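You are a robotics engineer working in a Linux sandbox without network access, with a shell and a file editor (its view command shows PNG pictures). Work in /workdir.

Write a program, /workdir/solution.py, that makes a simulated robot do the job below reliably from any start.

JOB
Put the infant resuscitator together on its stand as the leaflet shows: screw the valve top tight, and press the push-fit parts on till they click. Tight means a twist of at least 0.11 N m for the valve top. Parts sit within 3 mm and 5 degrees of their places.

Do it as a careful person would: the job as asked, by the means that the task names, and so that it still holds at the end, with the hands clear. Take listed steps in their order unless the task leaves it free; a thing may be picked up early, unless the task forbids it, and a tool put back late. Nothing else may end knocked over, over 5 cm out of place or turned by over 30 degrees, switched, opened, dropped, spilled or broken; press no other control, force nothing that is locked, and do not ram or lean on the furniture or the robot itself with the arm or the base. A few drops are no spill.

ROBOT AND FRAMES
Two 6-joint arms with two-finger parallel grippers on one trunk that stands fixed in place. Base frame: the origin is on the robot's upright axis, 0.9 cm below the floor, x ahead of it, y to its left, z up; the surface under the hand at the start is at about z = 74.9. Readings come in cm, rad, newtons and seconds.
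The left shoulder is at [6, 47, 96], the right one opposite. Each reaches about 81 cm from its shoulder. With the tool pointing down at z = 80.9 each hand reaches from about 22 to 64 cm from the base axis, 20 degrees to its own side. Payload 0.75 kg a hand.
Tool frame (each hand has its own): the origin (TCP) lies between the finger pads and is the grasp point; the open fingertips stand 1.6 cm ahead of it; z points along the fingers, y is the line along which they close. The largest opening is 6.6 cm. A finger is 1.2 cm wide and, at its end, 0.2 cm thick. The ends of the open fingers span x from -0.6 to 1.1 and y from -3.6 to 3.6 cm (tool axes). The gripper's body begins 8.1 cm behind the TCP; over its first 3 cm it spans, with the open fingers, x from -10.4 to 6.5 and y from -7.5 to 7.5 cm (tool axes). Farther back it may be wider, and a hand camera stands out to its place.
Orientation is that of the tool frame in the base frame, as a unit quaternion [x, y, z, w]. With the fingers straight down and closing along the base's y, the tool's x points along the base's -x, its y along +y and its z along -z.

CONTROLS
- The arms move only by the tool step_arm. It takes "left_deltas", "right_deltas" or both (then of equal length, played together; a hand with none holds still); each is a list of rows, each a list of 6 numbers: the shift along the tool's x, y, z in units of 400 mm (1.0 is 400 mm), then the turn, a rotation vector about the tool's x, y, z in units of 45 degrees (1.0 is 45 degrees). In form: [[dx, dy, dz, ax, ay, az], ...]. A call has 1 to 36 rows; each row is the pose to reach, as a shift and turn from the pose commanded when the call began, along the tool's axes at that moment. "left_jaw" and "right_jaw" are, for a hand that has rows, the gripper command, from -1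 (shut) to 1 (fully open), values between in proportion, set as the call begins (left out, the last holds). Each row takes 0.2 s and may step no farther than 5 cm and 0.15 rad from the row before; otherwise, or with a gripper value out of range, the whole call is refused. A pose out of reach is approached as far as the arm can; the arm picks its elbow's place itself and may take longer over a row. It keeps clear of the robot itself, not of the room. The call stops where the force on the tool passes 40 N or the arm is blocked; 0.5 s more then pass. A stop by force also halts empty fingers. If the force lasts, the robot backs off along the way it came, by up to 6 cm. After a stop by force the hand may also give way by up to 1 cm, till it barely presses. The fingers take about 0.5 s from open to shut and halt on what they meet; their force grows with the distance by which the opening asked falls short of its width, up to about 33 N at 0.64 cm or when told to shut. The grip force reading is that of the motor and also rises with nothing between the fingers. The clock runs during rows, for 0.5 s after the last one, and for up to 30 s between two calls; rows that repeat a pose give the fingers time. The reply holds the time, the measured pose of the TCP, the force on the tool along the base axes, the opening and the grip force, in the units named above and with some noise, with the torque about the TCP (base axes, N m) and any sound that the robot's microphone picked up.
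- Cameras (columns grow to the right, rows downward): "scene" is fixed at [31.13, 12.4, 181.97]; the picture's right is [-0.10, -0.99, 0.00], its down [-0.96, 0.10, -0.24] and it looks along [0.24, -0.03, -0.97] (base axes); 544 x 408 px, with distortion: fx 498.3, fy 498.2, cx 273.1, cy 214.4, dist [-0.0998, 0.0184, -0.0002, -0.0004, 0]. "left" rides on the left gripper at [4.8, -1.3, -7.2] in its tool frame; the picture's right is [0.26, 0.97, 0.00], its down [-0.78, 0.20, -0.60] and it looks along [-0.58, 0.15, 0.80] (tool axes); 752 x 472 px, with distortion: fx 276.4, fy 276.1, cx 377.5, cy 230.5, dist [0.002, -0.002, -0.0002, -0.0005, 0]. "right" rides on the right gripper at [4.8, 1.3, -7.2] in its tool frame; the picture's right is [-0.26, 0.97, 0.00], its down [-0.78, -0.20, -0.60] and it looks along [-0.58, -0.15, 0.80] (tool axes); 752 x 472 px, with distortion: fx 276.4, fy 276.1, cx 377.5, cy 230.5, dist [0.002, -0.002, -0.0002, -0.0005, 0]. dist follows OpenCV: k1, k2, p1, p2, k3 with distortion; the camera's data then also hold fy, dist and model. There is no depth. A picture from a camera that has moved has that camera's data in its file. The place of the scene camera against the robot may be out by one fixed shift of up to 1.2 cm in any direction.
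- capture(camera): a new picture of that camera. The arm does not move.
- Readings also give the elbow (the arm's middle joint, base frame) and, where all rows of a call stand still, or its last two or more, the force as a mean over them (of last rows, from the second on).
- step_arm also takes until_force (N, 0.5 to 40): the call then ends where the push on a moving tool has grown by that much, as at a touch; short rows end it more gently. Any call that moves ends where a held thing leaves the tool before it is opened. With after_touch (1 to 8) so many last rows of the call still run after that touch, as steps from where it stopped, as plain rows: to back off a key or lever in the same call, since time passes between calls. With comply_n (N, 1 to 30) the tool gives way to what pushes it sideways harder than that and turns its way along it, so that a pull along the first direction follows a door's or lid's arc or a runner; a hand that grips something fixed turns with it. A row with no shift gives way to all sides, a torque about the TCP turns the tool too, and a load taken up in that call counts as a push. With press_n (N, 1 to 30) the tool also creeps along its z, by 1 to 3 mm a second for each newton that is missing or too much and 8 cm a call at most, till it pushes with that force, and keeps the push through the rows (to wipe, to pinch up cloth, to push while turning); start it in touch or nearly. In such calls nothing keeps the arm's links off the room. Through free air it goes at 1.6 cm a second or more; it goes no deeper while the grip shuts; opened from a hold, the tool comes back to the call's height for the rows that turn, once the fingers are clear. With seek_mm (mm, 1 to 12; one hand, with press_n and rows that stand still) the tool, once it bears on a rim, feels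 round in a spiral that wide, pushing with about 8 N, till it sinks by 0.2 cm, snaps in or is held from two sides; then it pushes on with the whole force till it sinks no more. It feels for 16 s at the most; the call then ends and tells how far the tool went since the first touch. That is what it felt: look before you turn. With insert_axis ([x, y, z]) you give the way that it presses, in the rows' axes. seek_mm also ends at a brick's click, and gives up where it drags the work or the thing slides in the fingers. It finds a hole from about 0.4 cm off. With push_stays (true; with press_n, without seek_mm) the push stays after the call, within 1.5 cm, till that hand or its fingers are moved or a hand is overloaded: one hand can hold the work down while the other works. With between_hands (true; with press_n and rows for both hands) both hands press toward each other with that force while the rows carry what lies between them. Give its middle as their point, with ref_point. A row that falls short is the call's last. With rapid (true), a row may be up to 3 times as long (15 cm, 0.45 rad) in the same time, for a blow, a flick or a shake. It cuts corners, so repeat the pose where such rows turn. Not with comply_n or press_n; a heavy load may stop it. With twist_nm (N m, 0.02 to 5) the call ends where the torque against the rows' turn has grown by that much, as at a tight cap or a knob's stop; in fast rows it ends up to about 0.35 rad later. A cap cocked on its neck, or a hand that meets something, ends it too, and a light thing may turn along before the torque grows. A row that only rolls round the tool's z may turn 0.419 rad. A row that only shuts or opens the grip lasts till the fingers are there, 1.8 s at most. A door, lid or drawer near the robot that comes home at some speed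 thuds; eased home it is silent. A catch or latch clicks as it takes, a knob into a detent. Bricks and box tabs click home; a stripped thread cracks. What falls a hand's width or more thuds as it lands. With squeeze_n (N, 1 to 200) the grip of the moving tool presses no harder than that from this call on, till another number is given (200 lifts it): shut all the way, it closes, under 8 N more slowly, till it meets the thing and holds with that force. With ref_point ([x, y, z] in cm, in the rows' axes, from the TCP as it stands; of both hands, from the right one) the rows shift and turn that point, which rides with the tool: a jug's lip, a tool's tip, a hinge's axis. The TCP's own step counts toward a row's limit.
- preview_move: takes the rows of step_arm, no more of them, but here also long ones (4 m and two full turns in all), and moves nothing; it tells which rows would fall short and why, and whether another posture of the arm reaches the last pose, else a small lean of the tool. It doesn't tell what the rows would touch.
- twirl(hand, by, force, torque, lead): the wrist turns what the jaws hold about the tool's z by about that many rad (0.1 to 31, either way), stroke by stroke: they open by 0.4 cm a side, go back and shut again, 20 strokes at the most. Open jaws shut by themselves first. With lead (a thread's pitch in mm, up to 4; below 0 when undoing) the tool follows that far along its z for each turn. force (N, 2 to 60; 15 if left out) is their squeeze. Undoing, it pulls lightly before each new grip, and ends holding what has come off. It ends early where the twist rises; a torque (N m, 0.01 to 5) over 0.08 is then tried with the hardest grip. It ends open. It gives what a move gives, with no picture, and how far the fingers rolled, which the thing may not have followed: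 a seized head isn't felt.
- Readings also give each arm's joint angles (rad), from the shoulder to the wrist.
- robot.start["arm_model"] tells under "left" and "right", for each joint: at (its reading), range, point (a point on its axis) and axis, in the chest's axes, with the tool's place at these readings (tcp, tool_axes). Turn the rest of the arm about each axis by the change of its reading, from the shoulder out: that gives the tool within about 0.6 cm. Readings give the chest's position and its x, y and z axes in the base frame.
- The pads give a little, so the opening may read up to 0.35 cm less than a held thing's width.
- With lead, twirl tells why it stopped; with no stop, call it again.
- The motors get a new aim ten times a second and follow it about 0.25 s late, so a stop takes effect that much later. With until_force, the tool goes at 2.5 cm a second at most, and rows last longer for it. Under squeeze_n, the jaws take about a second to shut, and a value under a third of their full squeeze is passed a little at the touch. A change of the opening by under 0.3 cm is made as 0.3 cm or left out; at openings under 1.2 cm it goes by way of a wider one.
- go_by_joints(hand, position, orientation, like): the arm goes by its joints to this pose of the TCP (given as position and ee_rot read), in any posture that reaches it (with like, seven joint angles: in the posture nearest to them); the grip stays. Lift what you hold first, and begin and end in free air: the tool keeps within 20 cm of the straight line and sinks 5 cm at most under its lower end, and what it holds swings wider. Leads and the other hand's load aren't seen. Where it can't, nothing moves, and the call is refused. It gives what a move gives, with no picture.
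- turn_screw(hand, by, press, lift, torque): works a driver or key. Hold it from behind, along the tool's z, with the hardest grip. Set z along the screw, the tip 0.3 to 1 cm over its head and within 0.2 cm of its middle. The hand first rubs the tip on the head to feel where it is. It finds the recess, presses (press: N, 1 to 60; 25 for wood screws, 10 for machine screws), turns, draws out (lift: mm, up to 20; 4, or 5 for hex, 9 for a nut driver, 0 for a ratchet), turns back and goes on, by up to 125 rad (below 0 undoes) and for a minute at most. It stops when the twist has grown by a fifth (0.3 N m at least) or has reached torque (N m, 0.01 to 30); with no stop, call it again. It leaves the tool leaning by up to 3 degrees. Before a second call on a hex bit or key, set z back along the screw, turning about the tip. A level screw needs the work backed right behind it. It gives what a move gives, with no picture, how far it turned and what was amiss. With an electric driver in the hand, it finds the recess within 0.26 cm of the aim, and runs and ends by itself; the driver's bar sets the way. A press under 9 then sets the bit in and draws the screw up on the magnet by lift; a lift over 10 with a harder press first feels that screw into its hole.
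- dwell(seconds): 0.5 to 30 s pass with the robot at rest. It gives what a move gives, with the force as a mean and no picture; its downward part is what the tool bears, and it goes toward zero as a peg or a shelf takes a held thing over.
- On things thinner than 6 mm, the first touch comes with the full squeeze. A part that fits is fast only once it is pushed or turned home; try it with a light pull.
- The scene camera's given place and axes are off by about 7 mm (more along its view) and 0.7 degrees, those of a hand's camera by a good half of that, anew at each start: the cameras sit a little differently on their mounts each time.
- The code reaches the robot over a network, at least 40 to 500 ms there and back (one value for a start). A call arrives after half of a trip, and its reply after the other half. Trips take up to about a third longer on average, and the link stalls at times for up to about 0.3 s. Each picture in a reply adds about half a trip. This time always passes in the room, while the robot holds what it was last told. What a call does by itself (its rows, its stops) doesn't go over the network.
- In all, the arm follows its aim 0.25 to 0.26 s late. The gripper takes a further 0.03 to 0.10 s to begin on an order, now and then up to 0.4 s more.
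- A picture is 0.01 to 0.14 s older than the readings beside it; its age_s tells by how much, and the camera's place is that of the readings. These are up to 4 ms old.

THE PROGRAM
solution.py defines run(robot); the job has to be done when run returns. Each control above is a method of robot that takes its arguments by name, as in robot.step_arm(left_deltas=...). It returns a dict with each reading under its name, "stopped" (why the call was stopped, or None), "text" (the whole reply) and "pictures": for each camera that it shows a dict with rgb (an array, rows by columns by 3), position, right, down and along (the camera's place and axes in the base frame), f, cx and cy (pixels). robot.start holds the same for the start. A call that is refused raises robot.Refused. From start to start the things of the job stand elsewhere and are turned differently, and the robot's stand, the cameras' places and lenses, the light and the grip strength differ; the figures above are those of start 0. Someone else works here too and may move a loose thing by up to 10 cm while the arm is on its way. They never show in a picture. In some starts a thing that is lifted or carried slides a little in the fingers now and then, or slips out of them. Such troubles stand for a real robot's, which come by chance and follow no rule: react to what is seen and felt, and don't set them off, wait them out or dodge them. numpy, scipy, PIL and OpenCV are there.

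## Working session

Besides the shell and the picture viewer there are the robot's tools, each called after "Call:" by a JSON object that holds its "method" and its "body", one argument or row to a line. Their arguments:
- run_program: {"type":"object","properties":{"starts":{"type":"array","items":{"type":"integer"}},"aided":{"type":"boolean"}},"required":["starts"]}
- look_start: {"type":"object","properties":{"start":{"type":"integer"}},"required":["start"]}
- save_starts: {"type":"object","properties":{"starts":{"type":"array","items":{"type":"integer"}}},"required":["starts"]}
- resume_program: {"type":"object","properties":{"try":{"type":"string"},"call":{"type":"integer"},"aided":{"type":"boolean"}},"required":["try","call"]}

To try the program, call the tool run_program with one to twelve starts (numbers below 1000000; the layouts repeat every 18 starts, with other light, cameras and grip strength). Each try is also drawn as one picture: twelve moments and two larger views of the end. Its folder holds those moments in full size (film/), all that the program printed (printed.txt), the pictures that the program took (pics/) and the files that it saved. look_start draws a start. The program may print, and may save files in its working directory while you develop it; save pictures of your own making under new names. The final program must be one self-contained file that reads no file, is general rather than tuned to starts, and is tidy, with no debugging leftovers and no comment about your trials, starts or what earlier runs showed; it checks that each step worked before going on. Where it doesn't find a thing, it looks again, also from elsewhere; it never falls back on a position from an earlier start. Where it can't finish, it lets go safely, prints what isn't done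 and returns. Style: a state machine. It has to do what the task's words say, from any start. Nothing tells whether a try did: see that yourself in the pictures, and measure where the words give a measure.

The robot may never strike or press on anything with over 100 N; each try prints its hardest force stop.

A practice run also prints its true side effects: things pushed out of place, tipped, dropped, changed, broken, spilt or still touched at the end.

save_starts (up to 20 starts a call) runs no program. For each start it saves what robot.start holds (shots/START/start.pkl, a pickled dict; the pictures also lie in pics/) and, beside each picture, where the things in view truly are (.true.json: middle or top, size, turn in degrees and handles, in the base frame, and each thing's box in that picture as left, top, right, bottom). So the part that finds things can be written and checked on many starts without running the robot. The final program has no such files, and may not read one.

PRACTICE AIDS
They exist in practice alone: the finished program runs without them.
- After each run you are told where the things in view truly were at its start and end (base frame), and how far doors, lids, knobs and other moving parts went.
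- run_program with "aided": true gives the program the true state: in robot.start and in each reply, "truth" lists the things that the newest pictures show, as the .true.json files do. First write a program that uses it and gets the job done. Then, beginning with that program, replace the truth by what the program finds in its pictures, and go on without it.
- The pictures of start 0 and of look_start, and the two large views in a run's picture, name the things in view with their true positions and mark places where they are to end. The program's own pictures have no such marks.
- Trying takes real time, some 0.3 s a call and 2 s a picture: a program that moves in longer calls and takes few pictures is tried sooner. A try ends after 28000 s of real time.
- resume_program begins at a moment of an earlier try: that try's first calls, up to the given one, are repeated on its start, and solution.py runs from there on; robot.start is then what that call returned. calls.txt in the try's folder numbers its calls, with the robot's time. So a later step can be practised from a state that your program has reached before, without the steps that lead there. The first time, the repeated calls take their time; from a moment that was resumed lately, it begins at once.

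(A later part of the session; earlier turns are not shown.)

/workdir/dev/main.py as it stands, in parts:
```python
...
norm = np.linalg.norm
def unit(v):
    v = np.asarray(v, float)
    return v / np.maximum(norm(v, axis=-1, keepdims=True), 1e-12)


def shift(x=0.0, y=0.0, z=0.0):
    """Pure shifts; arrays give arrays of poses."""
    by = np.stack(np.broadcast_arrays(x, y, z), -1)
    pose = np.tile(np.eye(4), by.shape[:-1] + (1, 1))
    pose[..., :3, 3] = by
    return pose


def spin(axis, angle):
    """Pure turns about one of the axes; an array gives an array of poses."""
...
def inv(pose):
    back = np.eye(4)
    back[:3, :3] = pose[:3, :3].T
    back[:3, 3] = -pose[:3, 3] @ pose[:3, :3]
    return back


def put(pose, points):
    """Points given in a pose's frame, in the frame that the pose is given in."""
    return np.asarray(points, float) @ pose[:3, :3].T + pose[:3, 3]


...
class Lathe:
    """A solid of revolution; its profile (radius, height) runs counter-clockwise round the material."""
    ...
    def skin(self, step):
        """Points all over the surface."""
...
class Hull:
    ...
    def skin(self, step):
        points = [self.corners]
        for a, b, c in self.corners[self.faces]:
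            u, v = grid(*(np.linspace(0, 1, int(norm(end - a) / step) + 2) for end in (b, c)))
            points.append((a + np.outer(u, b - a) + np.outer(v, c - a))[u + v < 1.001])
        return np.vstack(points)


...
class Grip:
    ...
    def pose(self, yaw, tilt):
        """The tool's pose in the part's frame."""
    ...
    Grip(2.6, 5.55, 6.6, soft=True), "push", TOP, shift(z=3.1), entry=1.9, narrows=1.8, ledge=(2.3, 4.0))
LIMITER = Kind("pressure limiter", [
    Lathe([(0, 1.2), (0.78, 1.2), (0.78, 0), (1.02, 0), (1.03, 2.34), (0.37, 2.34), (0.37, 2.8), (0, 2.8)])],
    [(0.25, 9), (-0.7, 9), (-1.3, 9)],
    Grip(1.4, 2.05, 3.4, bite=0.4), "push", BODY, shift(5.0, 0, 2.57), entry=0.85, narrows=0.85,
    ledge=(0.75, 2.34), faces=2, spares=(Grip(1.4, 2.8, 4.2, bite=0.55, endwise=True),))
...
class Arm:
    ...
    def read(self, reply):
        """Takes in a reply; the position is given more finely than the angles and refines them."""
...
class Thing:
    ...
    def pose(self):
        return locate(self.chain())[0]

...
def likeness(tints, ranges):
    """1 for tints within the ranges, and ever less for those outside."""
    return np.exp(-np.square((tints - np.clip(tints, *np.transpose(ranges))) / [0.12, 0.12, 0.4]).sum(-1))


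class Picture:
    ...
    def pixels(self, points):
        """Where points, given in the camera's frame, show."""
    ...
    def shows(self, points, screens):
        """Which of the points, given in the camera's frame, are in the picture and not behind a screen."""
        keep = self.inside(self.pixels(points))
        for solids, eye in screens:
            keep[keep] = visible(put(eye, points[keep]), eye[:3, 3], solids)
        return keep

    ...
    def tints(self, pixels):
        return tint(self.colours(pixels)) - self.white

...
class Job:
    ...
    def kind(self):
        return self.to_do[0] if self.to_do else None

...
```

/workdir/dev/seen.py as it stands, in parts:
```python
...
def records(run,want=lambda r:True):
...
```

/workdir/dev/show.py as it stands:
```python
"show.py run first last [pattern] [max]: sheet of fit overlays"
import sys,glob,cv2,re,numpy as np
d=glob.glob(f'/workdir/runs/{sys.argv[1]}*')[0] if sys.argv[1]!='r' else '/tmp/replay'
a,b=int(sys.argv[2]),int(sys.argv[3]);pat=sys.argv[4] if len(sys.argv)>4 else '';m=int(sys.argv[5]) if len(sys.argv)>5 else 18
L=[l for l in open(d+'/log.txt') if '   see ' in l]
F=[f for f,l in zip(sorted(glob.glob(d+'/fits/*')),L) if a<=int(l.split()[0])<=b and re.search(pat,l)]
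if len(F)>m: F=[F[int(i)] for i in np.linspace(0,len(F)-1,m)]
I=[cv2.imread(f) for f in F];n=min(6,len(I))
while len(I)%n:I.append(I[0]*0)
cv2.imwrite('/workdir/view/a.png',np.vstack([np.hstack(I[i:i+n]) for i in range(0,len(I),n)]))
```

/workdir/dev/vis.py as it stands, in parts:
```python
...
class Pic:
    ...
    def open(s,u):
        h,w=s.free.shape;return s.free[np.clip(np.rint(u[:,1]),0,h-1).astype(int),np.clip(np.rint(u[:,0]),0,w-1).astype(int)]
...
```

```bash
cd /workdir; cat src/g_search.py; python dev/show.py 029_start51 757 790 limiter 12
```

```text
# ---------------------------------------------------------------------------------------------
# Searching the table
# ---------------------------------------------------------------------------------------------

CELL = 0.5
GROUND = np.stack(np.meshgrid(np.arange(15, 90, CELL), np.arange(-75, 75, CELL), 0, indexing="ij"), -1)[:, :, 0]
Guess = collections.namedtuple("Guess", "quality kind pose centre")


def square(reach, step):
    """A level grid of points round the origin."""
    return np.stack(np.meshgrid(*[np.arange(-reach, reach + step / 2, step)] * 2, 0), -1)[:, :, 0]


def peak(layer):
    return np.unravel_index(layer.argmax(), layer.shape)


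class Search:
    """Looks for things anywhere on the table, in several pictures at once, and notes them in the world."""

    def __init__(self, world, pictures):
        self.world, self.pictures = world, pictures

    def overhead(self, layer_of):
        """A map of the table: the mean of what layer_of makes of each picture, where nothing is in the way."""
        total, count = 0.0, 0.01
        ground = GROUND + (self.world.floor(GROUND)[..., None] + 1) * UP
        for picture in self.pictures:
            points = put(inv(picture.pose), ground)
            shown = picture.shows(points[::2, ::2], self.world.screens(picture)).astype(np.float32)
            scale = picture.f / np.maximum(points[..., 2], 5)
            weight = cv2.erode(cv2.resize(shown, None, fx=2, fy=2), None) * scale
            total, count = total + weight * layer_of(picture, picture.pixels(points), scale), count + weight
        return total / count

    def support(self, lines, poses, slack):
        """For each pose, how well the pictures show edges within about slack pixels of these lines on it."""
        points = np.vstack([strew(a, b, 3.5) for a, b in lines])
        farther = np.vstack([strew(a, b, 3.5) + 0.1 * unit(b - a) for a, b in lines])
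        total, count = np.zeros(len(poses)), np.full(len(poses), 1.0 * len(points))
        for picture in self.pictures:
            maps = np.array([blurred(layer, slack) for layer in picture.edges_by_direction()])
            free = cv2.erode(blurred(picture.rgb.max(2), 4), np.ones((9, 9))) > 60
            for some in np.array_split(np.arange(len(poses)), len(poses) // 500 + 1):
                seen = inv(picture.pose) @ poses[some]
                at, on = (picture.pixels(p @ seen[:, :3, :3].swapaxes(1, 2) + seen[:, None, :3, 3]) for p in (points, farther))
                x, y = np.moveaxis(np.rint(at.clip(0, picture.size - 1)).astype(int), -1, 0)
                shown = picture.inside(at) & free[y, x]
                total[some] += (maps[direction((on - at)[..., ::-1] * [1, -1]), y, x] * shown).sum(1) / 255
                count[some] += shown.sum(1)
        return total / count

    def place_lines(self, lines, xs, ys):
        """The pose on the table, roughly facing the robot, at which these lines are best borne out."""
        x, y, yaw = grid(xs, ys, np.arange(-0.7, 0.71, 0.05))
        poses = self.world.table.pose @ shift(x, y) @ spin(Z, yaw)
        x, y, yaw = grid(*[np.linspace(-1, 1, 5)] * 3)
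        poses = np.concatenate(poses[self.support(lines, poses, 4).argsort()[-50:], None] @ shift(x, y) @ spin(Z, yaw / 40))
        return poses[self.support(lines, poses, 1.5).argmax()]

    def find_edge(self):
        self.world.edge = self.place_lines(np.array([[(0, -60, 0), (0, 60, 0)]]), np.arange(12, 46), 0)

    def find_leaflet(self):
        self.world.forget(LEAFLET)
        foot, top = LEAFLET.solids[0].corners[:4].reshape(2, 2, 3)
        lines = [*zip(foot, top), *(foot + share * (top - foot) for share in LEAFLET_RULES)]
        self.world.note(LEAFLET, self.place_lines(lines, np.arange(56, 101, 2), np.arange(-60, 61, 2)), 1.0)

    def find_trays(self):
        blue = self.overhead(lambda picture, pixels, _: likeness(picture.tints(pixels), TRAY.colour))
        x, y = np.mgrid[-36:37, -36:37] * CELL
        turns = spin(Z, np.arange(0, np.pi, 0.05))
        for _ in range(3):
            mats = [(np.abs(np.dstack([x, y]) @ turn[:2, :2]) < TRAY.solids[0].corners.max(0)[:2]).all(2) for turn in turns]
            scores = np.array([cv2.filter2D(blue.astype(np.float32), -1, mat / mat.sum()) for mat in mats])
            k, i, j = peak(scores)
            if scores.max() < 0.45:
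                break
            self.confirm(self.world.note(TRAY, self.world.table.pose @ shift(*GROUND[i, j]) @ turns[k], 1.0))
            blue[norm(GROUND - GROUND[i, j], axis=2) < 16] = 0

    def free(self, kind, spot):
        """Whether a part could lie there, with nothing known in its way."""
        return not kind.fit or all(
            norm((put(thing.pose, np.vstack([thing.kind.skins[0], thing.kind.centre])) - spot)[:, :2], axis=1).min() > 1
            for thing in self.world.everything if thing.kind is not TRAY)

    def spots(self, kinds):
        """For each kind the free places that have its colour and edges across each other, the most marked first."""
        def marks(picture, pixels, scale):
            edges = [sample(blurred(layer, 1.5), pixels) / np.float32(255) for layer in picture.edges_by_direction()]
            tints, layers = picture.tints(pixels), []
            for kind in kinds:
                spread = np.array([blurred(layer, 0.5 * kind.size / CELL) for layer in edges])
                crossing = np.sqrt(np.multiply(*np.split(spread, 2))).mean(0)
                layers.append(scale * crossing * blurred(likeness(tints, kind.colour) ** 8, 0.3 * kind.size / CELL))
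            return np.array(layers)

        for kind, layer in zip(kinds, self.overhead(marks) * (self.world.inland(GROUND) > 0)):
            peaks = (layer >= cv2.dilate(layer, np.ones((7, 7)))) & (layer > 0.05 * layer.max())
            spots = GROUND[peaks][(-layer[peaks]).argsort()[:30]]
            yield [spot + self.world.floor(spot) * UP for spot in spots if self.free(kind, spot)]

    def views(self, point):
        """The few pictures that show a place best, with their screens."""
        found = []
        for picture in sorted(self.pictures, key=lambda picture: norm(picture.pose[:3, 3] - point) / picture.f):
            screens = self.world.screens(picture)
            if picture.shows(put(inv(picture.pose), point + 1.5 * (AROUND + UP)), screens).mean() > 0.8:
                found.append((picture, screens))
                if len(found) == 3:
                    break
        return found

    def scan(self, kind, rests, spot, views, reach):
        """The poses near a place that best fit the edges in the views: one for each of a few turns, the best first."""
        places = spot + square(reach, 0.15)
        places[..., 2] = self.world.floor(places) if kind.fit else self.world.table.pose[2, 3]
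        scores = 0.0
        for picture, _ in views:
            back = inv(picture.pose) @ shift(*spot)
            centre = put(rests[0], kind.centre)
            pixels = picture.pixels(put(back, centre + places - spot)) - picture.pixels(put(back, centre))
            span = int(min(np.abs(pixels).max() + 2, 70))
            slid = [Outline(picture, kind, back @ pose, spacing=max(span / 10, 2)).slide(span) for pose in rests]
            scores += np.array([sample(blurred(cv2.dilate(each, None), 1.0), pixels + span) for each in slid])
        best = scores.max((1, 2))
        turns = [k for k in (-best).argsort() if best[k] >= max(np.roll(best, 2 - k)[:5].max(), 0.85 * best.max())]
        return [shift(*places[peak(scores[k])]) @ rests[k] for k in turns[:3]]

    def judge(self, kind, pose, views):
        """How well a thing at about this pose fits the views, in shape and colour."""
        fits = []
        for picture, screens in views:
            carried = adjoint(inv(pose) @ self.world.table.pose)
            doubt = carried @ self.world.expect(picture, self.world.table)[1] @ carried.T + np.diag([0.2] * 3 + [0.04] * 3) ** 2
            fits.append(track(picture, kind, inv(picture.pose) @ pose, doubt, screens))
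        return sum(fit.quality * fit.share for fit in fits) / max(sum(fit.share for fit in fits), 0.6 * len(fits))

    def confirm(self, thing):
        for picture in sorted(self.pictures, key=lambda picture: norm(picture.pose[:3, 3] - thing.centre) / picture.f):
            self.world.measure(picture, thing, strict=True)

    def guesses(self, kind, spots, thorough):
        """Where a thing may be, tried place by place until one is plainly right."""
        found = []
        for rank, spot in enumerate(spots):
            views = self.views(spot)
            misled = sum(np.exp(-norm(spot - place) / 8) for place in self.world.false_leads[kind])
            for face, rests in enumerate(kind.rests):
                unusual = face >= kind.faces
                if views and (not unusual or thorough and rank < 6):
                    for pose in self.scan(kind, rests, spot, views, 0.7 * kind.size + 1.2):
                        quality = self.judge(kind, pose, views) - 0.08 * unusual - 0.1 * misled
                        found.append(Guess(quality, kind, pose, put(pose, kind.centre)))
                        if quality < 0.3:
                            break
            if any(guess.quality > 0.74 for guess in found):
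                break
        return found

    def find(self, kinds, needed, thorough=False):
        """Notes those of the kinds that are found, each at a place of its own; thorough means on any face."""
        kinds = [kind for kind in kinds if kind not in self.world.things]
        guesses = [guess for kind, spots in zip(kinds, self.spots(kinds)) for guess in self.guesses(kind, spots, thorough)]
        guesses.sort(key=lambda guess: -guess.quality)
        best, gain = {}, np.zeros((len(kinds), len(guesses)))
        for guess in guesses[::-1]:
            place = next(i for i, other in enumerate(guesses) if norm((other.centre - guess.centre)[:2]) < 2.5)
            cell = kinds.index(guess.kind), place
            best[cell], gain[cell] = guess, max(guess.quality - 0.35, 0)
        found = []
        for guess in filter(None, map(best.get, zip(*linear_sum_assignment(gain, maximize=True)))):
            dbg('guess', guess.kind.name, guess.quality, guess.centre, np.degrees(lean(guess.pose)))
            if guess.quality > needed:
                found.append(self.world.note(guess.kind, guess.pose, 3.0 if guess.kind is SOCKET else 0.4))
        for thing in found:
            self.confirm(thing)

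    def find_stand(self):
        """The pale plate hardly shows, so the black socket is looked for first."""
        things = self.world.things
        self.find([SOCKET], 0.65)
        if SOCKET not in things:
            raise Trouble("the stand is not to be found")
        spot = things[SOCKET].pose[:3, 3]
        self.world.forget(SOCKET)
        turns = (heading(things[STAND].pose) if STAND in things else 0) + np.linspace(-np.pi / 4, np.pi / 4, 40)
        self.confirm(self.world.note(STAND, self.scan(STAND, spin(Z, turns), spot, self.views(spot), 0.5)[0], 0.3))

    def find_all(self, parts):
        """Finds these parts afresh, and whatever else stands on the table."""
        self.world.forget(TRAY, LEAFLET, *parts)
        self.find_trays()
        self.find_edge()
        if STAND not in self.world.things:
            self.find_stand()
        self.find_leaflet()
        self.find(parts, 0.6)
        self.find(parts, 0.42, thorough=True)
        self.find_leaflet()

    def find_again(self, parts):
        """Measures parts in a single close picture; those that are not plainly where they were are sought in it."""
        fits = [self.world.measure(self.pictures[0], self.world.note(part.kind, part.pose, 0.4), strict=True)
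                for part in parts]
        lost = [part.kind for part, fit in zip(parts, fits) if fit.quality < 0.62 and fit.share > 0.8]
        self.world.forget(*lost)
        self.find(lost, 0.45, thorough=True)
```

```bash
cd /workdir; cat src/e_vision.py
```

```text
# ---------------------------------------------------------------------------------------------
# Fitting a known shape to the edges in a picture
# ---------------------------------------------------------------------------------------------

DIRECTIONS = 12


def camera_pose(data):
    pose = shift(*data["position"])
    pose[:3, :3] = Rotation.from_matrix(np.array([data["right"], data["down"], data["along"]]).T).as_matrix()
    return pose


def direction(normals):
    return np.rint(np.arctan2(normals[..., 1], normals[..., 0]) / np.pi * DIRECTIONS).astype(int) % DIRECTIONS


def blurred(layer, width):
    return cv2.GaussianBlur(layer, (0, 0), width)


def sample(layer, pixels):
    return cv2.remap(layer, pixels.astype(np.float32), None, cv2.INTER_LINEAR)


def tint(rgb):
    """Colours as the logarithms of red over green, of blue over green and of the brightness."""
    logs = np.log(np.clip(rgb, 0, None) + 8.0)
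    return np.stack([logs[..., 0] - logs[..., 1], logs[..., 2] - logs[..., 1], logs.max(-1)], -1)


def white_of(rgb):
    """The tint that a camera gives the table and the other pale things in the room."""
    red, blue, light = tints = tint(rgb[::4, ::4]).reshape(-1, 3).T
    return np.median(tints[:, (light > np.median(light) - 0.2) & (np.abs(red) < 0.22) & (np.abs(blue + 0.1) < 0.28)], 1)


def likeness(tints, ranges):
    """1 for tints within the ranges, and ever less for those outside."""
    return np.exp(-np.square((tints - np.clip(tints, *np.transpose(ranges))) / [0.12, 0.12, 0.4]).sum(-1))


class Picture:
    """One picture, with its lens, the chain of links that led to its camera, and the arms as they stood."""

    def __init__(self, data, camera, white):
        self.data, self.camera, self.chain, self.white, self.arms = data, camera, camera.chain(), white, []
        self.rgb = np.asarray(data["rgb"], np.float32)
        self.f = data["f"]
        self.size = np.array(self.rgb.shape[1::-1])
        self.edge_maps = None

    @property
    def pose(self):
        return locate(self.chain)[0]

    def pixels(self, points):
        """Where points, given in the camera's frame, show."""
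        k1, k2, p1, p2, _ = self.data["dist"]
        depth = np.maximum(points[..., 2], 0.01)
        x, y = points[..., 0] / depth, points[..., 1] / depth
        rr = np.minimum(x * x + y * y, 3.0)
        gain = 1 + k1 * rr + k2 * rr * rr + 2 * np.clip(p1 * y + p2 * x, -0.01, 0.01)
        return np.stack([self.f * (x * gain + p2 * rr) + self.data["cx"],
                         self.data["fy"] * (y * gain + p1 * rr) + self.data["cy"]], -1)

    def inside(self, pixels):
        return ((pixels > 4) & (pixels < self.size - 5)).all(-1)

    def shows(self, points, screens):
        """Which of the points, given in the camera's frame, are in the picture and not behind a screen."""
        keep = self.inside(self.pixels(points))
        for solids, eye in screens:
            keep[keep] = visible(put(eye, points[keep]), eye[:3, 3], solids)
        return keep

    def colours(self, pixels):
        return cv2.remap(self.rgb, pixels.astype(np.float32), None, cv2.INTER_CUBIC, borderMode=cv2.BORDER_REPLICATE)

    def tints(self, pixels):
        return tint(self.colours(pixels)) - self.white

    def has_colour(self, kind, pose, screens):
        """How well the picture has a thing's colour where it would show."""
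        points = kind.skins[0][::len(kind.skins[0]) // 300 + 1]
        points = put(pose, points[visible(points, inv(pose)[:3, 3], kind.solids)])
        pixels = self.pixels(points[self.shows(points, screens)])
        if len(pixels) < 3:
            return 0.0
        return np.percentile(likeness(self.tints(pixels[None]), kind.colour), 70)

    def edges_across(self, pixels, normals, reach):
        """Along each pixel's normal: the offsets of the edges there, and how much each is to be believed."""
        offsets = np.arange(-reach - 1, reach + 1.01, 0.5)
        spots = pixels[:, None] + offsets[:, None] * normals[:, None]
        sideways = normals[:, None, ::-1] * [-1.2, 1.2]
        line = sum(self.colours(spots + k * sideways) for k in (-1, 0, 1)) / 3
        slope = 12 * norm(line[:, 2:] - line[:, :-2], axis=2) / np.sqrt(line[:, 1:-1].mean(2).clip(0) + 30)
        left, middle, right = slope[:, :-2], slope[:, 1:-1], slope[:, 2:]
        peak = (middle > left) & (middle >= right)
        strength = middle * peak
        belief = strength ** 2 / (strength ** 2 + 100) * (0.4 + 0.6 * strength / (strength.max(1)[:, None] + 1e-6))
        return offsets[2:-2] + 0.25 * peak * (right - left) / np.maximum(2 * middle - left - right, 1e-6), belief

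    def edges_by_direction(self):
        """For each of a few directions, how much of an edge each pixel has across it, from 0 to 255."""
        if self.edge_maps is None:
            smooth = blurred(self.rgb, 0.8)
            gain = 1.5 / np.sqrt(smooth.mean(2, keepdims=True) + 30)
            gx, gy = cv2.Sobel(smooth, -1, 1, 0) * gain, cv2.Sobel(smooth, -1, 0, 1) * gain
            xx, xy, yy = (gx * gx).sum(2), (gx * gy).sum(2), (gy * gy).sum(2)
            total = xx + yy + 1e-6
            strength = 255 * np.sqrt(total) / (np.sqrt(total) + 6)
            shares = (0.5 + (np.cos(t) * (xx - yy) / 2 + np.sin(t) * xy) / total
                      for t in np.linspace(0, 2 * np.pi, DIRECTIONS, endpoint=False, dtype=np.float32))
            self.edge_maps = np.array([(cv2.pow(share, 5) * strength).astype(np.uint8) for share in shares])
        return self.edge_maps


class Outline:
    """The edges of a shape as a picture should show them, if the shape has this pose in the camera's frame.

    Screens are whatever else may hide it: pairs of solids and the camera's pose in their frame.
    """

    def __init__(self, picture, kind, pose, screens=(), spacing=2.0):
        self.picture, self.pose = picture, pose
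        eye = inv(pose)[:3, 3]
        step = spacing * norm(eye - kind.centre) / picture.f
        points, ways, rim = (np.concatenate(a) for a in zip(*(solid.edges(eye, step) for solid in kind.solids)))
        keep = visible(points, eye, kind.solids)
        whole = keep.sum()
        keep[keep] = picture.shows(put(pose, points[keep]), screens)
        self.share = keep.sum() / max(whole, 1)
        self.points, rim = points[keep], rim[keep]
        self.pixels = picture.pixels(put(pose, self.points))
        self.normals = unit(picture.pixels(put(pose, self.points + 0.01 * ways[keep])) - self.pixels)[:, ::-1] * [1, -1]
        i, j = cKDTree(self.pixels).query_pairs(2.6, output_type="ndarray").T
        beside = np.abs(((self.pixels[i] - self.pixels[j]) * self.normals[i]).sum(1)) > 0.45
        beside &= np.abs((self.normals[i] * self.normals[j]).sum(1)) > 0.9
        crowded = np.isin(np.arange(len(rim)), np.r_[i[beside], j[beside]])
        self.weights = np.where(crowded, np.where(rim, 0.4, 0.025), np.where(rim, 1.0, 0.5))
        self.enough = self.weights.sum() > 6

    def rates(self):
        """How far each point moves across its edge, in pixels, as the pose changes."""
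        moved = [self.picture.pixels(put(self.pose @ change(1e-4 * six), self.points)) for six in np.eye(6)]
        return ((np.array(moved) - self.pixels) * self.normals).sum(2).T * 1e4

    def slide(self, reach):
        """How well the outline lies on edges for each shift in the picture of up to reach pixels."""
        side = 2 * reach + 1
        score = np.zeros((side, side), np.float32)
        if not self.enough:
            return score
        maps = self.picture.edges_by_direction()
        pixels = np.rint(self.pixels).astype(int)
        low, high = pixels.min(0) - reach, pixels.max(0) + reach + 1
        first, last = low.clip(0), np.minimum(high, self.picture.size)
        maps = np.pad(maps[:, first[1]:last[1], first[0]:last[0]],
                      [(0, 0)] + [(first[k] - low[k], high[k] - last[k]) for k in (1, 0)])
        for (x, y), way, weight in zip(pixels - low - reach, direction(self.normals), self.weights.astype(np.float32)):
            score += weight * maps[way, y:y + side, x:x + side]
        return score / (255 * float(self.weights.sum()))


@dataclass
class Fit:
    """A pose in the camera's frame, the share of its edges that were found, and the equations they give."""
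    pose: np.ndarray
    quality: float = 0.0
    share: float = 0.0
    info: np.ndarray = None
    pull: np.ndarray = None

    @property
    def seen(self):
        return self.quality > 0.38


def swung(picture, kind, pose, pixels):
    """The pose, swung round the camera so that the thing shows so many pixels farther on."""
    centre = put(pose, kind.centre)
    moved = centre + np.r_[pixels, 0] * centre[2] / picture.f
    return change(np.r_[0, 0, 0, np.cross(unit(centre), unit(moved))]) @ pose


def snap(picture, kind, pose, expected, doubt, screens, widths=(2.5, 1.5, 1.0, 0.7)):
    """Draws a pose onto the nearest edges, in ever narrower bands; doubt is the covariance of the expected pose."""
    prior = np.linalg.inv(doubt)
    for width in widths:
        outline = Outline(picture, kind, pose, screens)
        if not outline.enough:
            return Fit(pose, share=outline.share)
        offsets, belief = picture.edges_across(outline.pixels, outline.normals, np.ceil(2 * width + 1))
        rates, step, rows = outline.rates(), np.zeros(6), np.arange(len(offsets))
        weights = outline.weights / outline.weights.sum()
        worth = min(outline.weights.sum() / 3, 24) / (0.5 * width) ** 2
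        astray = between(expected, pose)
        for _ in range(5):
            misses = offsets - (rates @ step)[:, None]
            likely = belief * np.exp(-0.5 * (misses / width) ** 2)
            best = likely.argmax(1)
            found = weights * likely[rows, best]
            info, pull = worth * (rates.T * found) @ rates, worth * (rates.T * found) @ misses[rows, best]
            more = np.linalg.solve(info + prior / width ** 2, pull - prior / width ** 2 @ (astray + step))
            step += more
        pose = pose @ change(step)
    colour = picture.has_colour(kind, pose, screens) if kind.colour else 1.0
    return Fit(pose, colour * found.sum(), outline.share, info, pull - info @ more)


def track(picture, kind, expected, doubt, screens):
    """The best fit near an expected pose, searching as widely as the doubt about it asks for."""
    outline = Outline(picture, kind, expected, screens, 3.0)
    if not outline.enough:
        return Fit(expected, share=outline.share)
    rates = outline.rates()
    blur = np.sqrt(((rates @ doubt) * rates).sum(1).max())
    fits = [snap(picture, kind, expected, expected, doubt, screens, (2.5, 1.5, 1.0, 0.7) if blur > 1.2 else (1.2, 0.7))]
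    if not kind.round and doubt[5, 5] > 0.03 ** 2:
        turns = fits[0].pose @ spin(Z, np.arange(-1, 1.01, 0.1) * min(3 * np.sqrt(doubt[5, 5]), 0.6))
        start = max(turns, key=lambda pose: Outline(picture, kind, pose, screens, 4.0).slide(1).max())
        fits.append(snap(picture, kind, start, expected, doubt, screens, (4.0, 2.5, 1.5, 1.0, 0.7)))
    if blur > 1.5:
        reach = int(min(3 * blur + 1, 70))
        y, x = np.mgrid[-reach:reach + 1, -reach:reach + 1]
        score = blurred(outline.slide(reach), 0.8) * (1 - 0.15 * (x * x + y * y) / reach ** 2)
        for _ in range(3):
            best = np.unravel_index(score.argmax(), score.shape)
            start = swung(picture, kind, expected, [x[best], y[best]])
            fits.append(snap(picture, kind, start, expected, doubt, screens, (4.0, 2.5, 1.5, 1.0, 0.7)))
            score[np.hypot(x - x[best], y - y[best]) < 5] = 0
            if max(fit.quality for fit in fits) > 0.6:
                break
    return max((fit for fit in fits if fit.share > 0.6 * outline.share), key=lambda fit: fit.quality,
               default=Fit(expected, share=outline.share))


def as_sighting(fit, picture, kind, chain):
    """A fit's equations, weakened by what soft edges and small faults of the shape leave in doubt."""
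    radius = kind.solids[0].size
    sight = kind.centre - inv(fit.pose)[:3, 3]
    depth = sight * np.hypot(max(0.25, norm(sight) / 60) * norm(sight) / picture.f, kind.rough) / radius
    floor = np.diag([kind.rough ** 2] * 3 + [(kind.rough / kind.size) ** 2] * 3)
    floor[:3, :3] += np.outer(depth, depth)
    about = adjoint(shift(*kind.centre))
    weaken = np.linalg.inv(np.eye(6) + fit.info @ about @ floor @ about.T)
    root = np.linalg.cholesky(weaken @ fit.info + 1e-4 * np.eye(6))
    return Sighting(picture.chain, chain, fit.pose, root.T, np.linalg.solve(root, weaken @ fit.pull))
```

View /workdir/view/a.png

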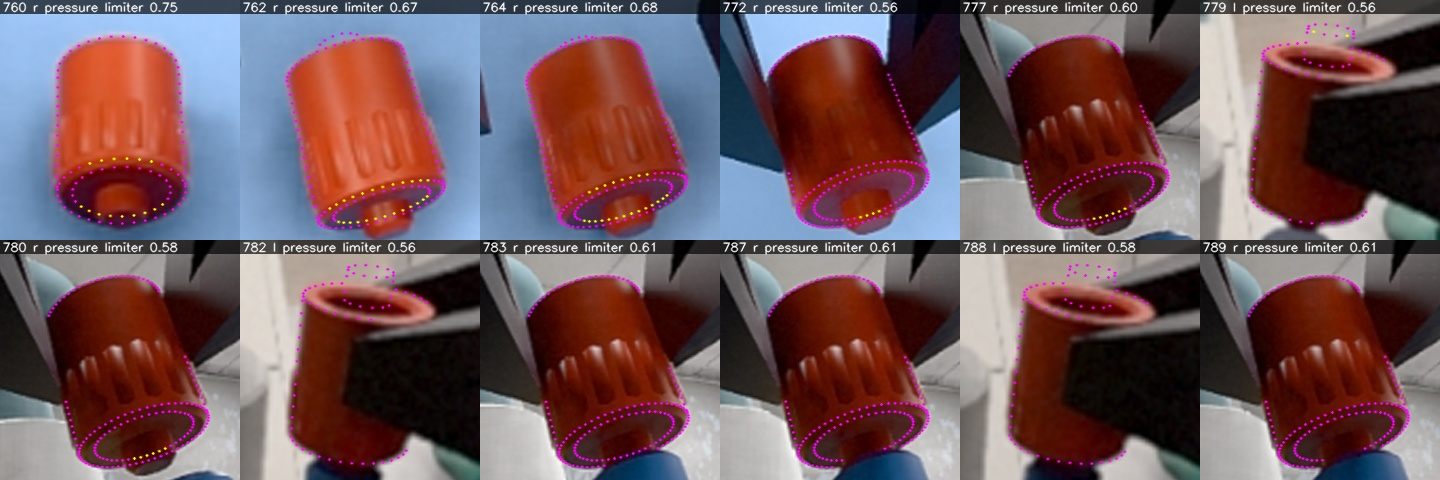

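```bash
cd /workdir; cat dev/seen.py; cat dev/q2.py | head -30; cat dev/lib.py | head -60; python dev/show.py 029_start46 700 900 limiter 18
```

```text
"recorded measurements"
import sys;sys.path.insert(0,'/workdir/dev')
import main,lib,pickle,glob
from main import *
np.set_printoptions(precision=2,suppress=True,linewidth=220)
KINDS={k.name:k for k in vars(main).values() if isinstance(k,Kind)}
def each(p):
    f=open(p,'rb')
    while True:
        try: yield pickle.load(f)
        except EOFError: return
class Cam:
    parent=True
    def chain(s):return ()
def records(run,want=lambda r:True):
    R=list(each(f'/workdir/runs/{run}/seen.pkl'));E=np.median([r['err'] for r in R if r['err'] is not None and r['q']>.6 and r['n']>60] or [[0,0,0]],0)
    by=collections.defaultdict(list)
    for r in R:
        r['run']=run;r['off']=norm(r['err']-E) if r['err'] is not None else np.nan
        if want(r):by[r['n']].append(r)
    for n,name,kw,o in each(f'/workdir/runs/{run}/log.pkl'):
        if n in by:
            p=o['pictures'][by[n][0]['cam']];p['rgb']=lib.rgb(p);pic=Picture(p,Cam(),by[n][0]['white'])
            for r in by[n]:
                k=KINDS[r['kind']];r['shape']=k if r['squash'] is None else Kind(k.name,[Lathe(k.solids[0].a,r['squash'])],k.colour)
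                r['scr']=[(KINDS[s].solids if isinstance(s,str) else s,e) for s,e in r['scr']]
                yield pic,r
def overlay(pic,kind,pose,screens,text,size=240):
    o=Outline(pic,kind,pose,screens,3.);cc=put(pose,kind.centre);c=pic.pixels(cc);h=max(kind.size*pic.f/max(cc[2],3)*1.15,16)
    im,M=lib.crop((255*(pic.rgb/255)**.75).astype(np.uint8),c,h,size)
    for p,w in zip(o.pixels@M[:,:2].T+M[:,2],o.weights): cv2.circle(im,tuple(int(v) for v in np.rint(p*8)),6,(255,0,255) if w>.3 else (255,255,0),-1,cv2.LINE_AA,3)
    im=im[::-1,::-1].copy();im[:14]//=3;cv2.putText(im,text,(2,11),0,.4,(255,255,255),1,cv2.LINE_AA);return im[...,::-1]
def sheet(I,n=6):
    I=list(I);n=min(n,len(I))
    while len(I)%n:I.append(I[0]*0)
    cv2.imwrite('/workdir/view/a.png',np.vstack([np.hstack(I[i:i+n]) for i in range(0,len(I),n)]))
from seen import *
D=[d for d in pickle.load(open('/tmp/q1.pkl','rb')) if d['t'] is not None and d['share']>.3]
for k in [STAND]+LEAFLET_ORDER:
    P=[d for d in D if d['kind']==k.name and not d['neg'] and d['off']<.7];N=[d for d in D if d['kind']==k.name and d['neg']]
    pc=lambda v,p:np.percentile(v,p) if len(v) else None
    med=lambda d:likeness(np.median(d['t'],0),k.colour)
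    print('%-16s'%k.name,len(P),'edge',pc([d['edge'] for d in P],[1,5,25,50]),'col',pc([med(d) for d in P],[1,5,25]),'| neg',len(N),pc([d['edge'] for d in N],[50,90,99]),pc([d['edge']*med(d) for d in N],[90,99,100]))
    T=np.array([np.median(d['t'],0) for d in P]);print('      ',*np.percentile(T,[0,2,98,100],axis=0).T,k.colour)
import numpy as np, pickle, cv2, os, time
from scipy.spatial.transform import Rotation as Rot
np.set_printoptions(precision=2,suppress=True,linewidth=200)
DOWN=np.diag([-1.,1.,-1.])
def Rx(a): return Rot.from_euler('x',a,degrees=True).as_matrix()
def Ry(a): return Rot.from_euler('y',a,degrees=True).as_matrix()
def Rz(a): return Rot.from_euler('z',a,degrees=True).as_matrix()
def rexp(w): return cv2.Rodrigues(np.asarray(w,float))[0]
def rlog(R): return Rot.from_matrix(R).as_rotvec()
def tool(yaw,tilt=0): return Rz(yaw)@Ry(-tilt)@DOWN
class Rec:
    "records all calls"
    def __init__(s,robot):
        s._r=robot;s.start=robot.start;s.Refused=robot.Refused;s.n=0
        s.f=open('log.pkl','wb');s._log('start',{},robot.start)
    def _log(s,name,kw,o):
        o=dict(o);P={}
        for c,p in o.get('pictures',{}).items():
            p=dict(p);p['png']=cv2.imencode('.png',p.pop('rgb'))[1];P[c]=p
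        o['pictures']=P
        pickle.dump((s.n,name,kw,o),s.f);s.f.flush();s.n+=1
    def __getattr__(s,name):
        fn=getattr(s._r,name)
        def call(**kw):
            o=fn(**kw);s._log(name,kw,o);return o
        return call
    def note(s,**kw):
        pickle.dump((s.n,'note',kw,{}),s.f);s.f.flush()
def load(run):
    import glob
    f=open(glob.glob(f'/workdir/runs/{run}*/log.pkl')[0],'rb');L=[]
    while True:
        try: L.append(pickle.load(f))
        except EOFError: break
    return L
def rgb(p): return p['rgb'] if 'rgb' in p else cv2.imdecode(p['png'],1)
class Kin:
    def __init__(s,m,chest):
        k=[0,1,3,4,5,6]
        s.at=np.array(m['at'])[k];s.rng=np.array(m['range'])[k];s.pt=np.array(m['point'])[k]+chest
        s.ax=np.array(m['axis'])[k];s.ax/=np.linalg.norm(s.ax,axis=1)[:,None]
        s.tcp=np.array(m['tcp'])+chest;s.R0=Rot.from_matrix(np.array(m['tool_axes']).T).as_matrix()
    def fk(s,q,jac=False):
        R=np.eye(3);t=np.zeros(3);A=[];P=[]
        for i in range(6):
            A.append(R@s.ax[i]);P.append(R@s.pt[i]+t)
            Ri=rexp(s.ax[i]*(q[i]-s.at[i]));t=t+R@(s.pt[i]-Ri@s.pt[i]);R=R@Ri
        p=R@s.tcp+t
        if jac:
            A=np.array(A);return p,R@s.R0,np.vstack([np.cross(A,p-np.array(P)).T,A.T])
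        return p,R@s.R0
    def ik(s,p,R,q):
        q=np.array(q,float)
        for i in range(60):
            p0,R0,J=s.fk(q,True);e=np.r_[p-p0,20*rlog(R@R0.T)];J[3:]*=20
            if np.abs(e).max()<1e-4:break
            d=np.linalg.solve(J.T@J+1e-2*np.eye(6),J.T@e);q+=d*min(1,0.3/np.abs(d).max())
        return q,np.abs(e).max()
def joints(o,h): return np.array(o[h+'_joint angles'])[[0,1,3,4,5,6]]
def pose(o,h): return np.array(o[h+'_position']),Rot.from_quat(o[h+'_ee_rot']).as_matrix()
```

View /workdir/view/a.png

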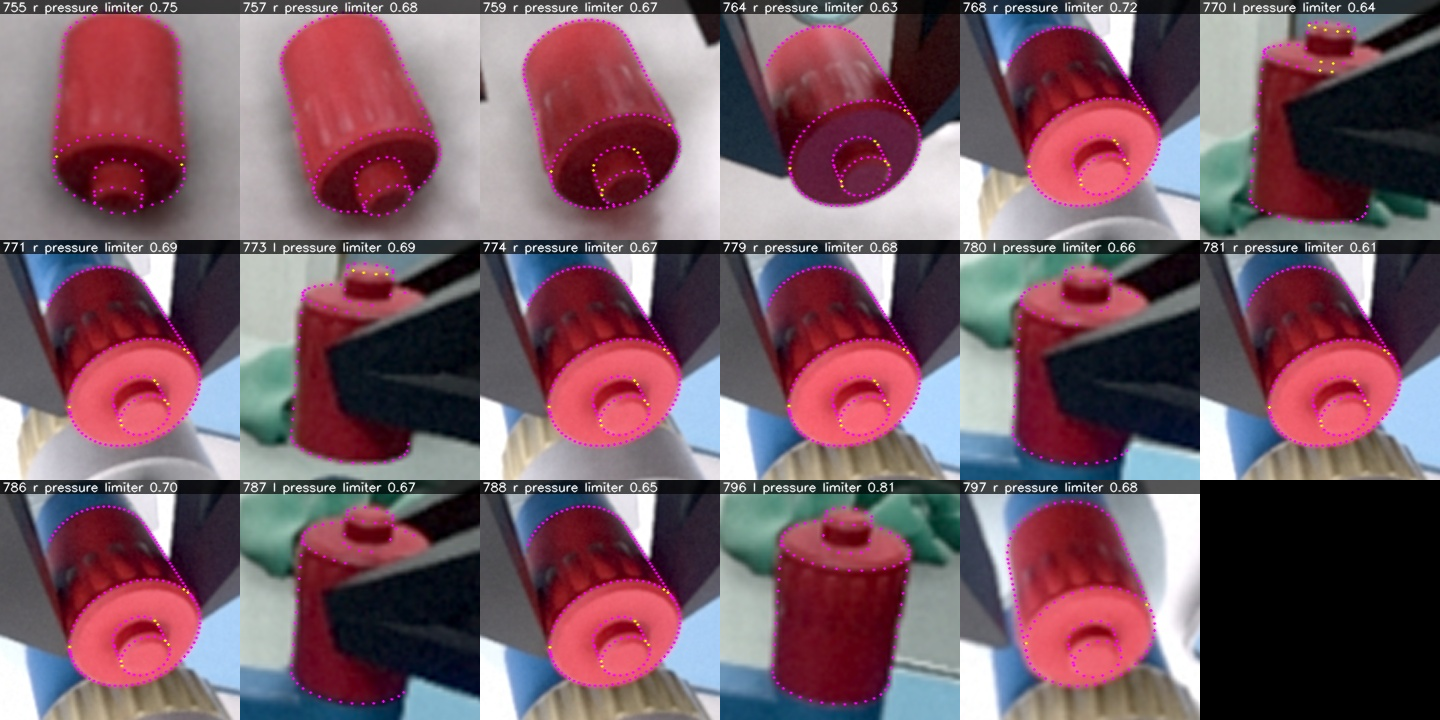

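```bash
cd /workdir/dev; cat > q4.py <<'EOF'
from seen import *
def silhouette(pic,kind,pose):
    mask=np.zeros(pic.rgb.shape[:2],np.uint8)
    s=kind.solids[0];t=np.linspace(0,2*np.pi,24)
    for a,b in zip(s.a,s.b):
        pts=np.vstack([np.c_[r*np.cos(t),r*np.sin(t),z+0*t] for r,z in (a,b)])
        cv2.fillConvexPoly(mask,cv2.convexHull(np.rint(pic.pixels(put(pose,pts))).astype(np.int32)),1)
    return mask
def ev(pic,kind,pose,scr):
    tw=shift(z=2.34)@spin(X,np.pi);out=[]
    knob=Lathe([(0,2.45),(.28,2.45),(.28,2.72),(0,2.72)]).skin(.08)
    for A,B in((pose,pose@tw),(pose@tw,pose)):
        P=put(A,knob);keep=pic.shows(P,scr+[(kind.solids,inv(B))])
        out.append((keep.mean(),likeness(pic.tints(pic.pixels(P[keep])[None]),kind.colour).mean() if keep.any() else np.nan))
    return np.array(out)
import multiprocessing as mp
def one(s):
    L=[]
    for pic,r in records(f'029_start{s}',lambda r:r['kind']=='pressure limiter' and r['q']>.4):
        if len(L)>16:break
        e=ev(pic,LIMITER,r['pose'],r['scr']);c=put(r['pose'],LIMITER.centre)
        L.append('%s d%d a%d %+.2f'%(r['state'][:3],norm(c),np.degrees(np.arcsin(unit(c)@r['pose'][:3,2])),np.nansum(e[:,0]*(e[:,1]-.5)*[1,-1])))
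    return s,L
for s,L in mp.Pool(2).imap(one,[45,51,52,60,46,48,49,53,55,58]):print(s,' | '.join(L))
EOF
time OMP_NUM_THREADS=1 python q4.py
```

```text
45 sea d115 a-29 +0.50 | sea d69 a-43 +0.46 | sea d49 a-25 +0.50 | sea d46 a-26 +0.50 | sea d43 a-15 +0.37 | sea d44 a-8 +0.57 | app d28 a-35 +0.49 | app d28 a37 -0.46 | app d25 a47 -0.48 | app d24 a20 -0.35 | app d24 a20 -0.36 | app d17 a23 -0.37 | pic d14 a16 -0.45 | pic d11 a19 -0.45 | pic d10 a24 -0.44 | ali d10 a24 -0.36 | ali d17 a-15 -0.09
51 sea d119 a-2 +0.72 | sea d50 a-33 +0.50 | sea d45 a-21 +0.46 | sea d42 a-16 +0.40 | sea d40 a-11 +0.47 | sea d45 a-24 +0.50 | sea d119 a1 -0.44 | sea d49 a33 -0.50 | sea d45 a21 -0.45 | sea d42 a16 -0.43 | sea d39 a11 -0.17 | sea d44 a24 -0.48 | app d28 a59 -0.47 | app d23 a47 -0.33 | app d17 a17 -0.01 | app d17 a33 -0.16 | pic d14 a18 -0.32
52 sea d117 a11 -0.20 | sea d55 a31 -0.48 | sea d49 a19 -0.48 | sea d45 a19 -0.38 | sea d42 a21 -0.43 | app d31 a44 -0.50 | app d30 a-41 +0.50 | app d30 a-47 +0.50 | app d30 a49 -0.50 | app d26 a55 -0.50 | app d23 a35 -0.50 | app d17 a27 -0.50 | pic d13 a20 -0.47 | pic d10 a25 -0.42 | pic d9 a34 -0.09 | ali d9 a38 -0.38 | ali d14 a-15 -0.01
60 sea d153 a26 -0.50 | sea d55 a39 -0.50 | sea d55 a42 -0.50 | sea d49 a34 -0.50 | sea d44 a26 -0.50 | sea d46 a25 -0.49 | app d28 a45 -0.47 | app d17 a26 -0.50 | pic d14 a17 -0.45 | pic d11 a22 -0.50 | pic d9 a29 -0.50 | ali d9 a29 -0.31 | ali d17 a-14 -0.10 | ali d9 a28 -0.31 | ali d17 a-17 -0.04 | ali d9 a28 +0.11 | ins d9 a33 +0.10
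46 sea d112 a17 -0.14 | sea d53 a40 -0.50 | sea d48 a31 -0.47 | sea d44 a25 -0.38 | sea d41 a20 -0.35 | app d20 a25 -0.50 | app d20 a-25 +0.50 | app d29 a-55 +0.50 | app d28 a-47 +0.50 | app d17 a-33 +0.48 | pic d13 a-32 +0.50 | pic d10 a-41 +0.50 | pic d9 a-49 +0.50 | ali d9 a-50 +0.50 | ali d17 a-13 +0.61 | ali d9 a-50 +0.50 | ali d17 a-14 +0.53
48 sea d151 a-7 +0.65 | sea d49 a-26 +0.50 | sea d45 a-26 +0.50 | sea d42 a-14 +0.49 | sea d46 a-9 +0.75 | app d21 a-37 +0.50 | app d18 a-26 +0.50 | app d17 a-22 +0.50 | pic d14 a14 +0.28 | pic d11 a17 +0.14 | pic d9 a22 +0.04 | ali d9 a22 +0.08 | ali d13 a-13 +0.56 | ali d9 a22 +0.09 | ali d14 a-16 +0.51 | ali d9 a22 +0.32 | ins d8 a20 +0.00
49 sea d117 a15 +0.40 | sea d51 a-21 +0.50 | sea d46 a-7 +0.71 | sea d43 a-11 +0.68 | sea d48 a-28 +0.50 | sea d117 a15 +0.30 | sea d51 a-22 +0.48 | sea d46 a-8 +0.67 | sea d43 a-12 +0.65 | sea d41 a-16 +0.06 | sea d48 a-29 +0.50 | app d15 a-1 +0.26 | app d25 a-40 +0.43 | app d16 a-18 +0.00 | app d18 a-23 +0.27 | pic d12 a-52 +0.33 | pic d10 a-64 +0.46
53 sea d118 a-3 +0.31 | sea d45 a21 -0.04 | sea d43 a6 +0.34 | sea d41 a1 +0.50 | sea d43 a14 +0.24 | app d24 a41 +0.00 | app d19 a24 -0.28 | app d20 a31 -0.24 | app d18 a32 -0.23 | pic d14 a13 +0.37 | pic d11 a18 +0.10 | pic d9 a23 +0.03 | ali d9 a22 +0.34 | ali d14 a-13 +0.55 | ali d9 a22 +0.24 | ali d14 a-16 +0.47 | ali d9 a22 +0.36
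55 sea d122 a0 +0.74 | sea d48 a7 +0.30 | sea d45 a-10 +0.75 | sea d41 a4 +0.95 | app d22 a17 +0.17 | app d20 a-5 +0.77 | app d17 a8 +0.76 | app d17 a22 +0.01 | pic d13 a8 +0.76 | pic d10 a10 +0.70 | pic d8 a11 +0.63 | ali d8 a9 +0.67 | ali d17 a-7 +0.71 | ali d8 a10 +0.66 | ali d17 a-10 +0.44 | ali d8 a10 +0.43 | ins d8 a12 +0.12
58 sea d128 a16 +0.12 | sea d62 a8 +0.29 | sea d55 a17 +0.08 | sea d51 a9 +0.45 | sea d47 a1 +0.78 | app d26 a30 -0.50 | app d26 a32 -0.50 | app d22 a24 -0.32 | app d22 a24 -0.31 | app d23 a-6 +0.70 | app d23 a-7 +0.70 | app d22 a-8 +0.70 | app d27 a-10 +0.61 | app d27 a-9 +0.62 | app d17 a5 +0.80 | pic d13 a3 +0.76 | pic d11 a4 +0.78
real	0m3.759s
user	0m5.282s
sys	0m1.068s
```

```bash
cd /workdir/dev; python - <<'EOF'
s=open('q4.py').read()
s=s.replace("keep=pic.shows(P,scr+[(kind.solids,inv(B))])","keep=pic.shows(P,scr)&pic.shows(3*P,[(kind.solids,inv(B))])")
s=s.replace("if len(L)>16:break","if len(L)>20:break")
open('q4.py','w').write(s)
EOF
time OMP_NUM_THREADS=1 python q4.py
```

```text
45 sea d115 a-29 +0.00 | sea d69 a-43 +0.00 | sea d49 a-25 +0.03 | sea d46 a-26 +0.02 | sea d43 a-15 +0.11 | sea d44 a-8 +0.44 | app d28 a-35 +0.00 | app d28 a37 +0.00 | app d25 a47 +0.00 | app d24 a20 -0.11 | app d24 a20 -0.13 | app d17 a23 -0.10 | pic d14 a16 -0.24 | pic d11 a19 -0.25 | pic d10 a24 -0.23 | ali d10 a24 -0.18 | ali d17 a-15 -0.30 | ali d10 a24 -0.14 | ali d17 a-17 -0.25 | ali d10 a24 +0.11 | ins d10 a25 +0.10
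51 sea d119 a-2 +0.72 | sea d50 a-33 +0.00 | sea d45 a-21 +0.07 | sea d42 a-16 +0.14 | sea d40 a-11 +0.27 | sea d45 a-24 +0.06 | sea d119 a1 -0.44 | sea d49 a33 +0.00 | sea d45 a21 -0.07 | sea d42 a16 -0.18 | sea d39 a11 -0.17 | sea d44 a24 -0.05 | app d28 a59 +0.00 | app d23 a47 +0.00 | app d17 a17 -0.01 | app d17 a33 +0.00 | pic d14 a18 -0.21 | pic d11 a22 -0.16 | pic d9 a29 -0.12 | ali d9 a29 -0.10 | ali d16 a-16 -0.22
52 sea d117 a11 +0.01 | sea d55 a31 +0.00 | sea d49 a19 -0.17 | sea d45 a19 -0.06 | sea d42 a21 -0.08 | app d31 a44 +0.00 | app d30 a-41 +0.00 | app d30 a-47 +0.00 | app d30 a49 +0.00 | app d26 a55 +0.00 | app d23 a35 +0.00 | app d17 a27 -0.08 | pic d13 a20 -0.24 | pic d10 a25 -0.20 | pic d9 a34 -0.05 | ali d9 a38 +0.00 | ali d14 a-15 -0.22 | ali d9 a38 +0.00 | ali d14 a-16 -0.21 | ali d9 a38 +0.00 | ins d9 a39 +0.00
60 sea d153 a26 -0.01 | sea d55 a39 +0.00 | sea d55 a42 +0.00 | sea d49 a34 +0.00 | sea d44 a26 -0.03 | sea d46 a25 -0.05 | app d28 a45 +0.00 | app d17 a26 -0.09 | pic d14 a17 -0.24 | pic d11 a22 -0.25 | pic d9 a29 -0.14 | ali d9 a29 -0.13 | ali d17 a-14 -0.32 | ali d9 a28 -0.14 | ali d17 a-17 -0.28 | ali d9 a28 +0.00 | ins d9 a33 +0.00 | ins d17 a-17 -0.25 | ins d9 a33 +0.00 | ali d9 a33 -0.02 | ali d17 a-17 -0.13
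46 sea d112 a17 +0.16 | sea d53 a40 +0.00 | sea d48 a31 +0.00 | sea d44 a25 +0.02 | sea d41 a20 -0.03 | app d20 a25 -0.10 | app d20 a-25 +0.08 | app d29 a-55 +0.00 | app d28 a-47 +0.00 | app d17 a-33 +0.00 | pic d13 a-32 +0.01 | pic d10 a-41 +0.00 | pic d9 a-49 +0.00 | ali d9 a-50 +0.00 | ali d17 a-13 +0.42 | ali d9 a-50 +0.00 | ali d17 a-14 +0.31 | ali d9 a-50 +0.00 | ins d9 a-50 +0.00 | ins d17 a-20 +0.20 | ins d9 a-49 +0.00
48 sea d151 a-7 +0.50 | sea d49 a-26 +0.02 | sea d45 a-26 +0.02 | sea d42 a-14 +0.25 | sea d46 a-9 +0.57 | app d21 a-37 +0.00 | app d18 a-26 +0.06 | app d17 a-22 +0.14 | pic d14 a14 +0.44 | pic d11 a17 +0.34 | pic d9 a22 +0.26 | ali d9 a22 +0.26 | ali d13 a-13 +0.36 | ali d9 a22 +0.26 | ali d14 a-16 +0.28 | ali d9 a22 +0.26 | ins d8 a20 +0.00 | ins d14 a-20 +0.22 | ins d9 a21 +0.00 | ins d8 a24 +0.00 | ins d14 a-21 +0.21
49 sea d117 a15 +0.44 | sea d51 a-21 +0.11 | sea d46 a-7 +0.61 | sea d43 a-11 +0.48 | sea d48 a-28 +0.00 | sea d117 a15 +0.43 | sea d51 a-22 +0.08 | sea d46 a-8 +0.52 | sea d43 a-12 +0.44 | sea d41 a-16 +0.06 | sea d48 a-29 +0.00 | app d15 a-1 +0.26 | app d25 a-40 +0.00 | app d16 a-18 +0.00 | app d18 a-23 +0.13 | pic d12 a-52 +0.00 | pic d10 a-64 +0.00 | pic d9 a-73 +0.00 | ali d9 a-74 +0.00 | ali d23 a-14 +0.04 | ali d9 a-73 +0.00
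53 sea d118 a-3 +0.31 | sea d45 a21 +0.20 | sea d43 a6 +0.34 | sea d41 a1 +0.50 | sea d43 a14 +0.48 | app d24 a41 +0.00 | app d19 a24 +0.10 | app d20 a31 +0.00 | app d18 a32 +0.00 | pic d14 a13 +0.51 | pic d11 a18 +0.30 | pic d9 a23 +0.25 | ali d9 a22 +0.25 | ali d14 a-13 +0.35 | ali d9 a22 +0.25 | ali d14 a-16 +0.22 | ali d9 a22 +0.21 | ins d9 a22 +0.00 | ins d14 a-21 +0.20 | ins d9 a22 +0.00 | ins d9 a23 +0.00
55 sea d122 a0 +0.74 | sea d48 a7 +0.30 | sea d45 a-10 +0.55 | sea d41 a4 +0.95 | app d22 a17 +0.37 | app d20 a-5 +0.77 | app d17 a8 +0.76 | app d17 a22 +0.21 | pic d13 a8 +0.76 | pic d10 a10 +0.70 | pic d8 a11 +0.63 | ali d8 a9 +0.67 | ali d17 a-7 +0.71 | ali d8 a10 +0.66 | ali d17 a-10 +0.30 | ali d8 a10 +0.43 | ins d8 a12 +0.12 | ins d17 a-12 +0.30 | ins d8 a12 +0.12 | ins d8 a14 +0.07 | ins d17 a-13 +0.30
58 sea d128 a16 +0.37 | sea d62 a8 +0.42 | sea d55 a17 +0.08 | sea d51 a9 +0.54 | sea d47 a1 +0.78 | app d26 a30 +0.00 | app d26 a32 +0.00 | app d22 a24 +0.05 | app d22 a24 +0.06 | app d23 a-6 +0.70 | app d23 a-7 +0.68 | app d22 a-8 +0.66 | app d27 a-10 +0.45 | app d27 a-9 +0.49 | app d17 a5 +0.80 | pic d13 a3 +0.76 | pic d11 a4 +0.78 | pic d9 a5 +0.11 | app d17 a6 +0.80 | pic d14 a15 +0.40 | pic d11 a19 +0.28
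real	0m3.242s
user	0m5.553s
sys	0m0.347s
```

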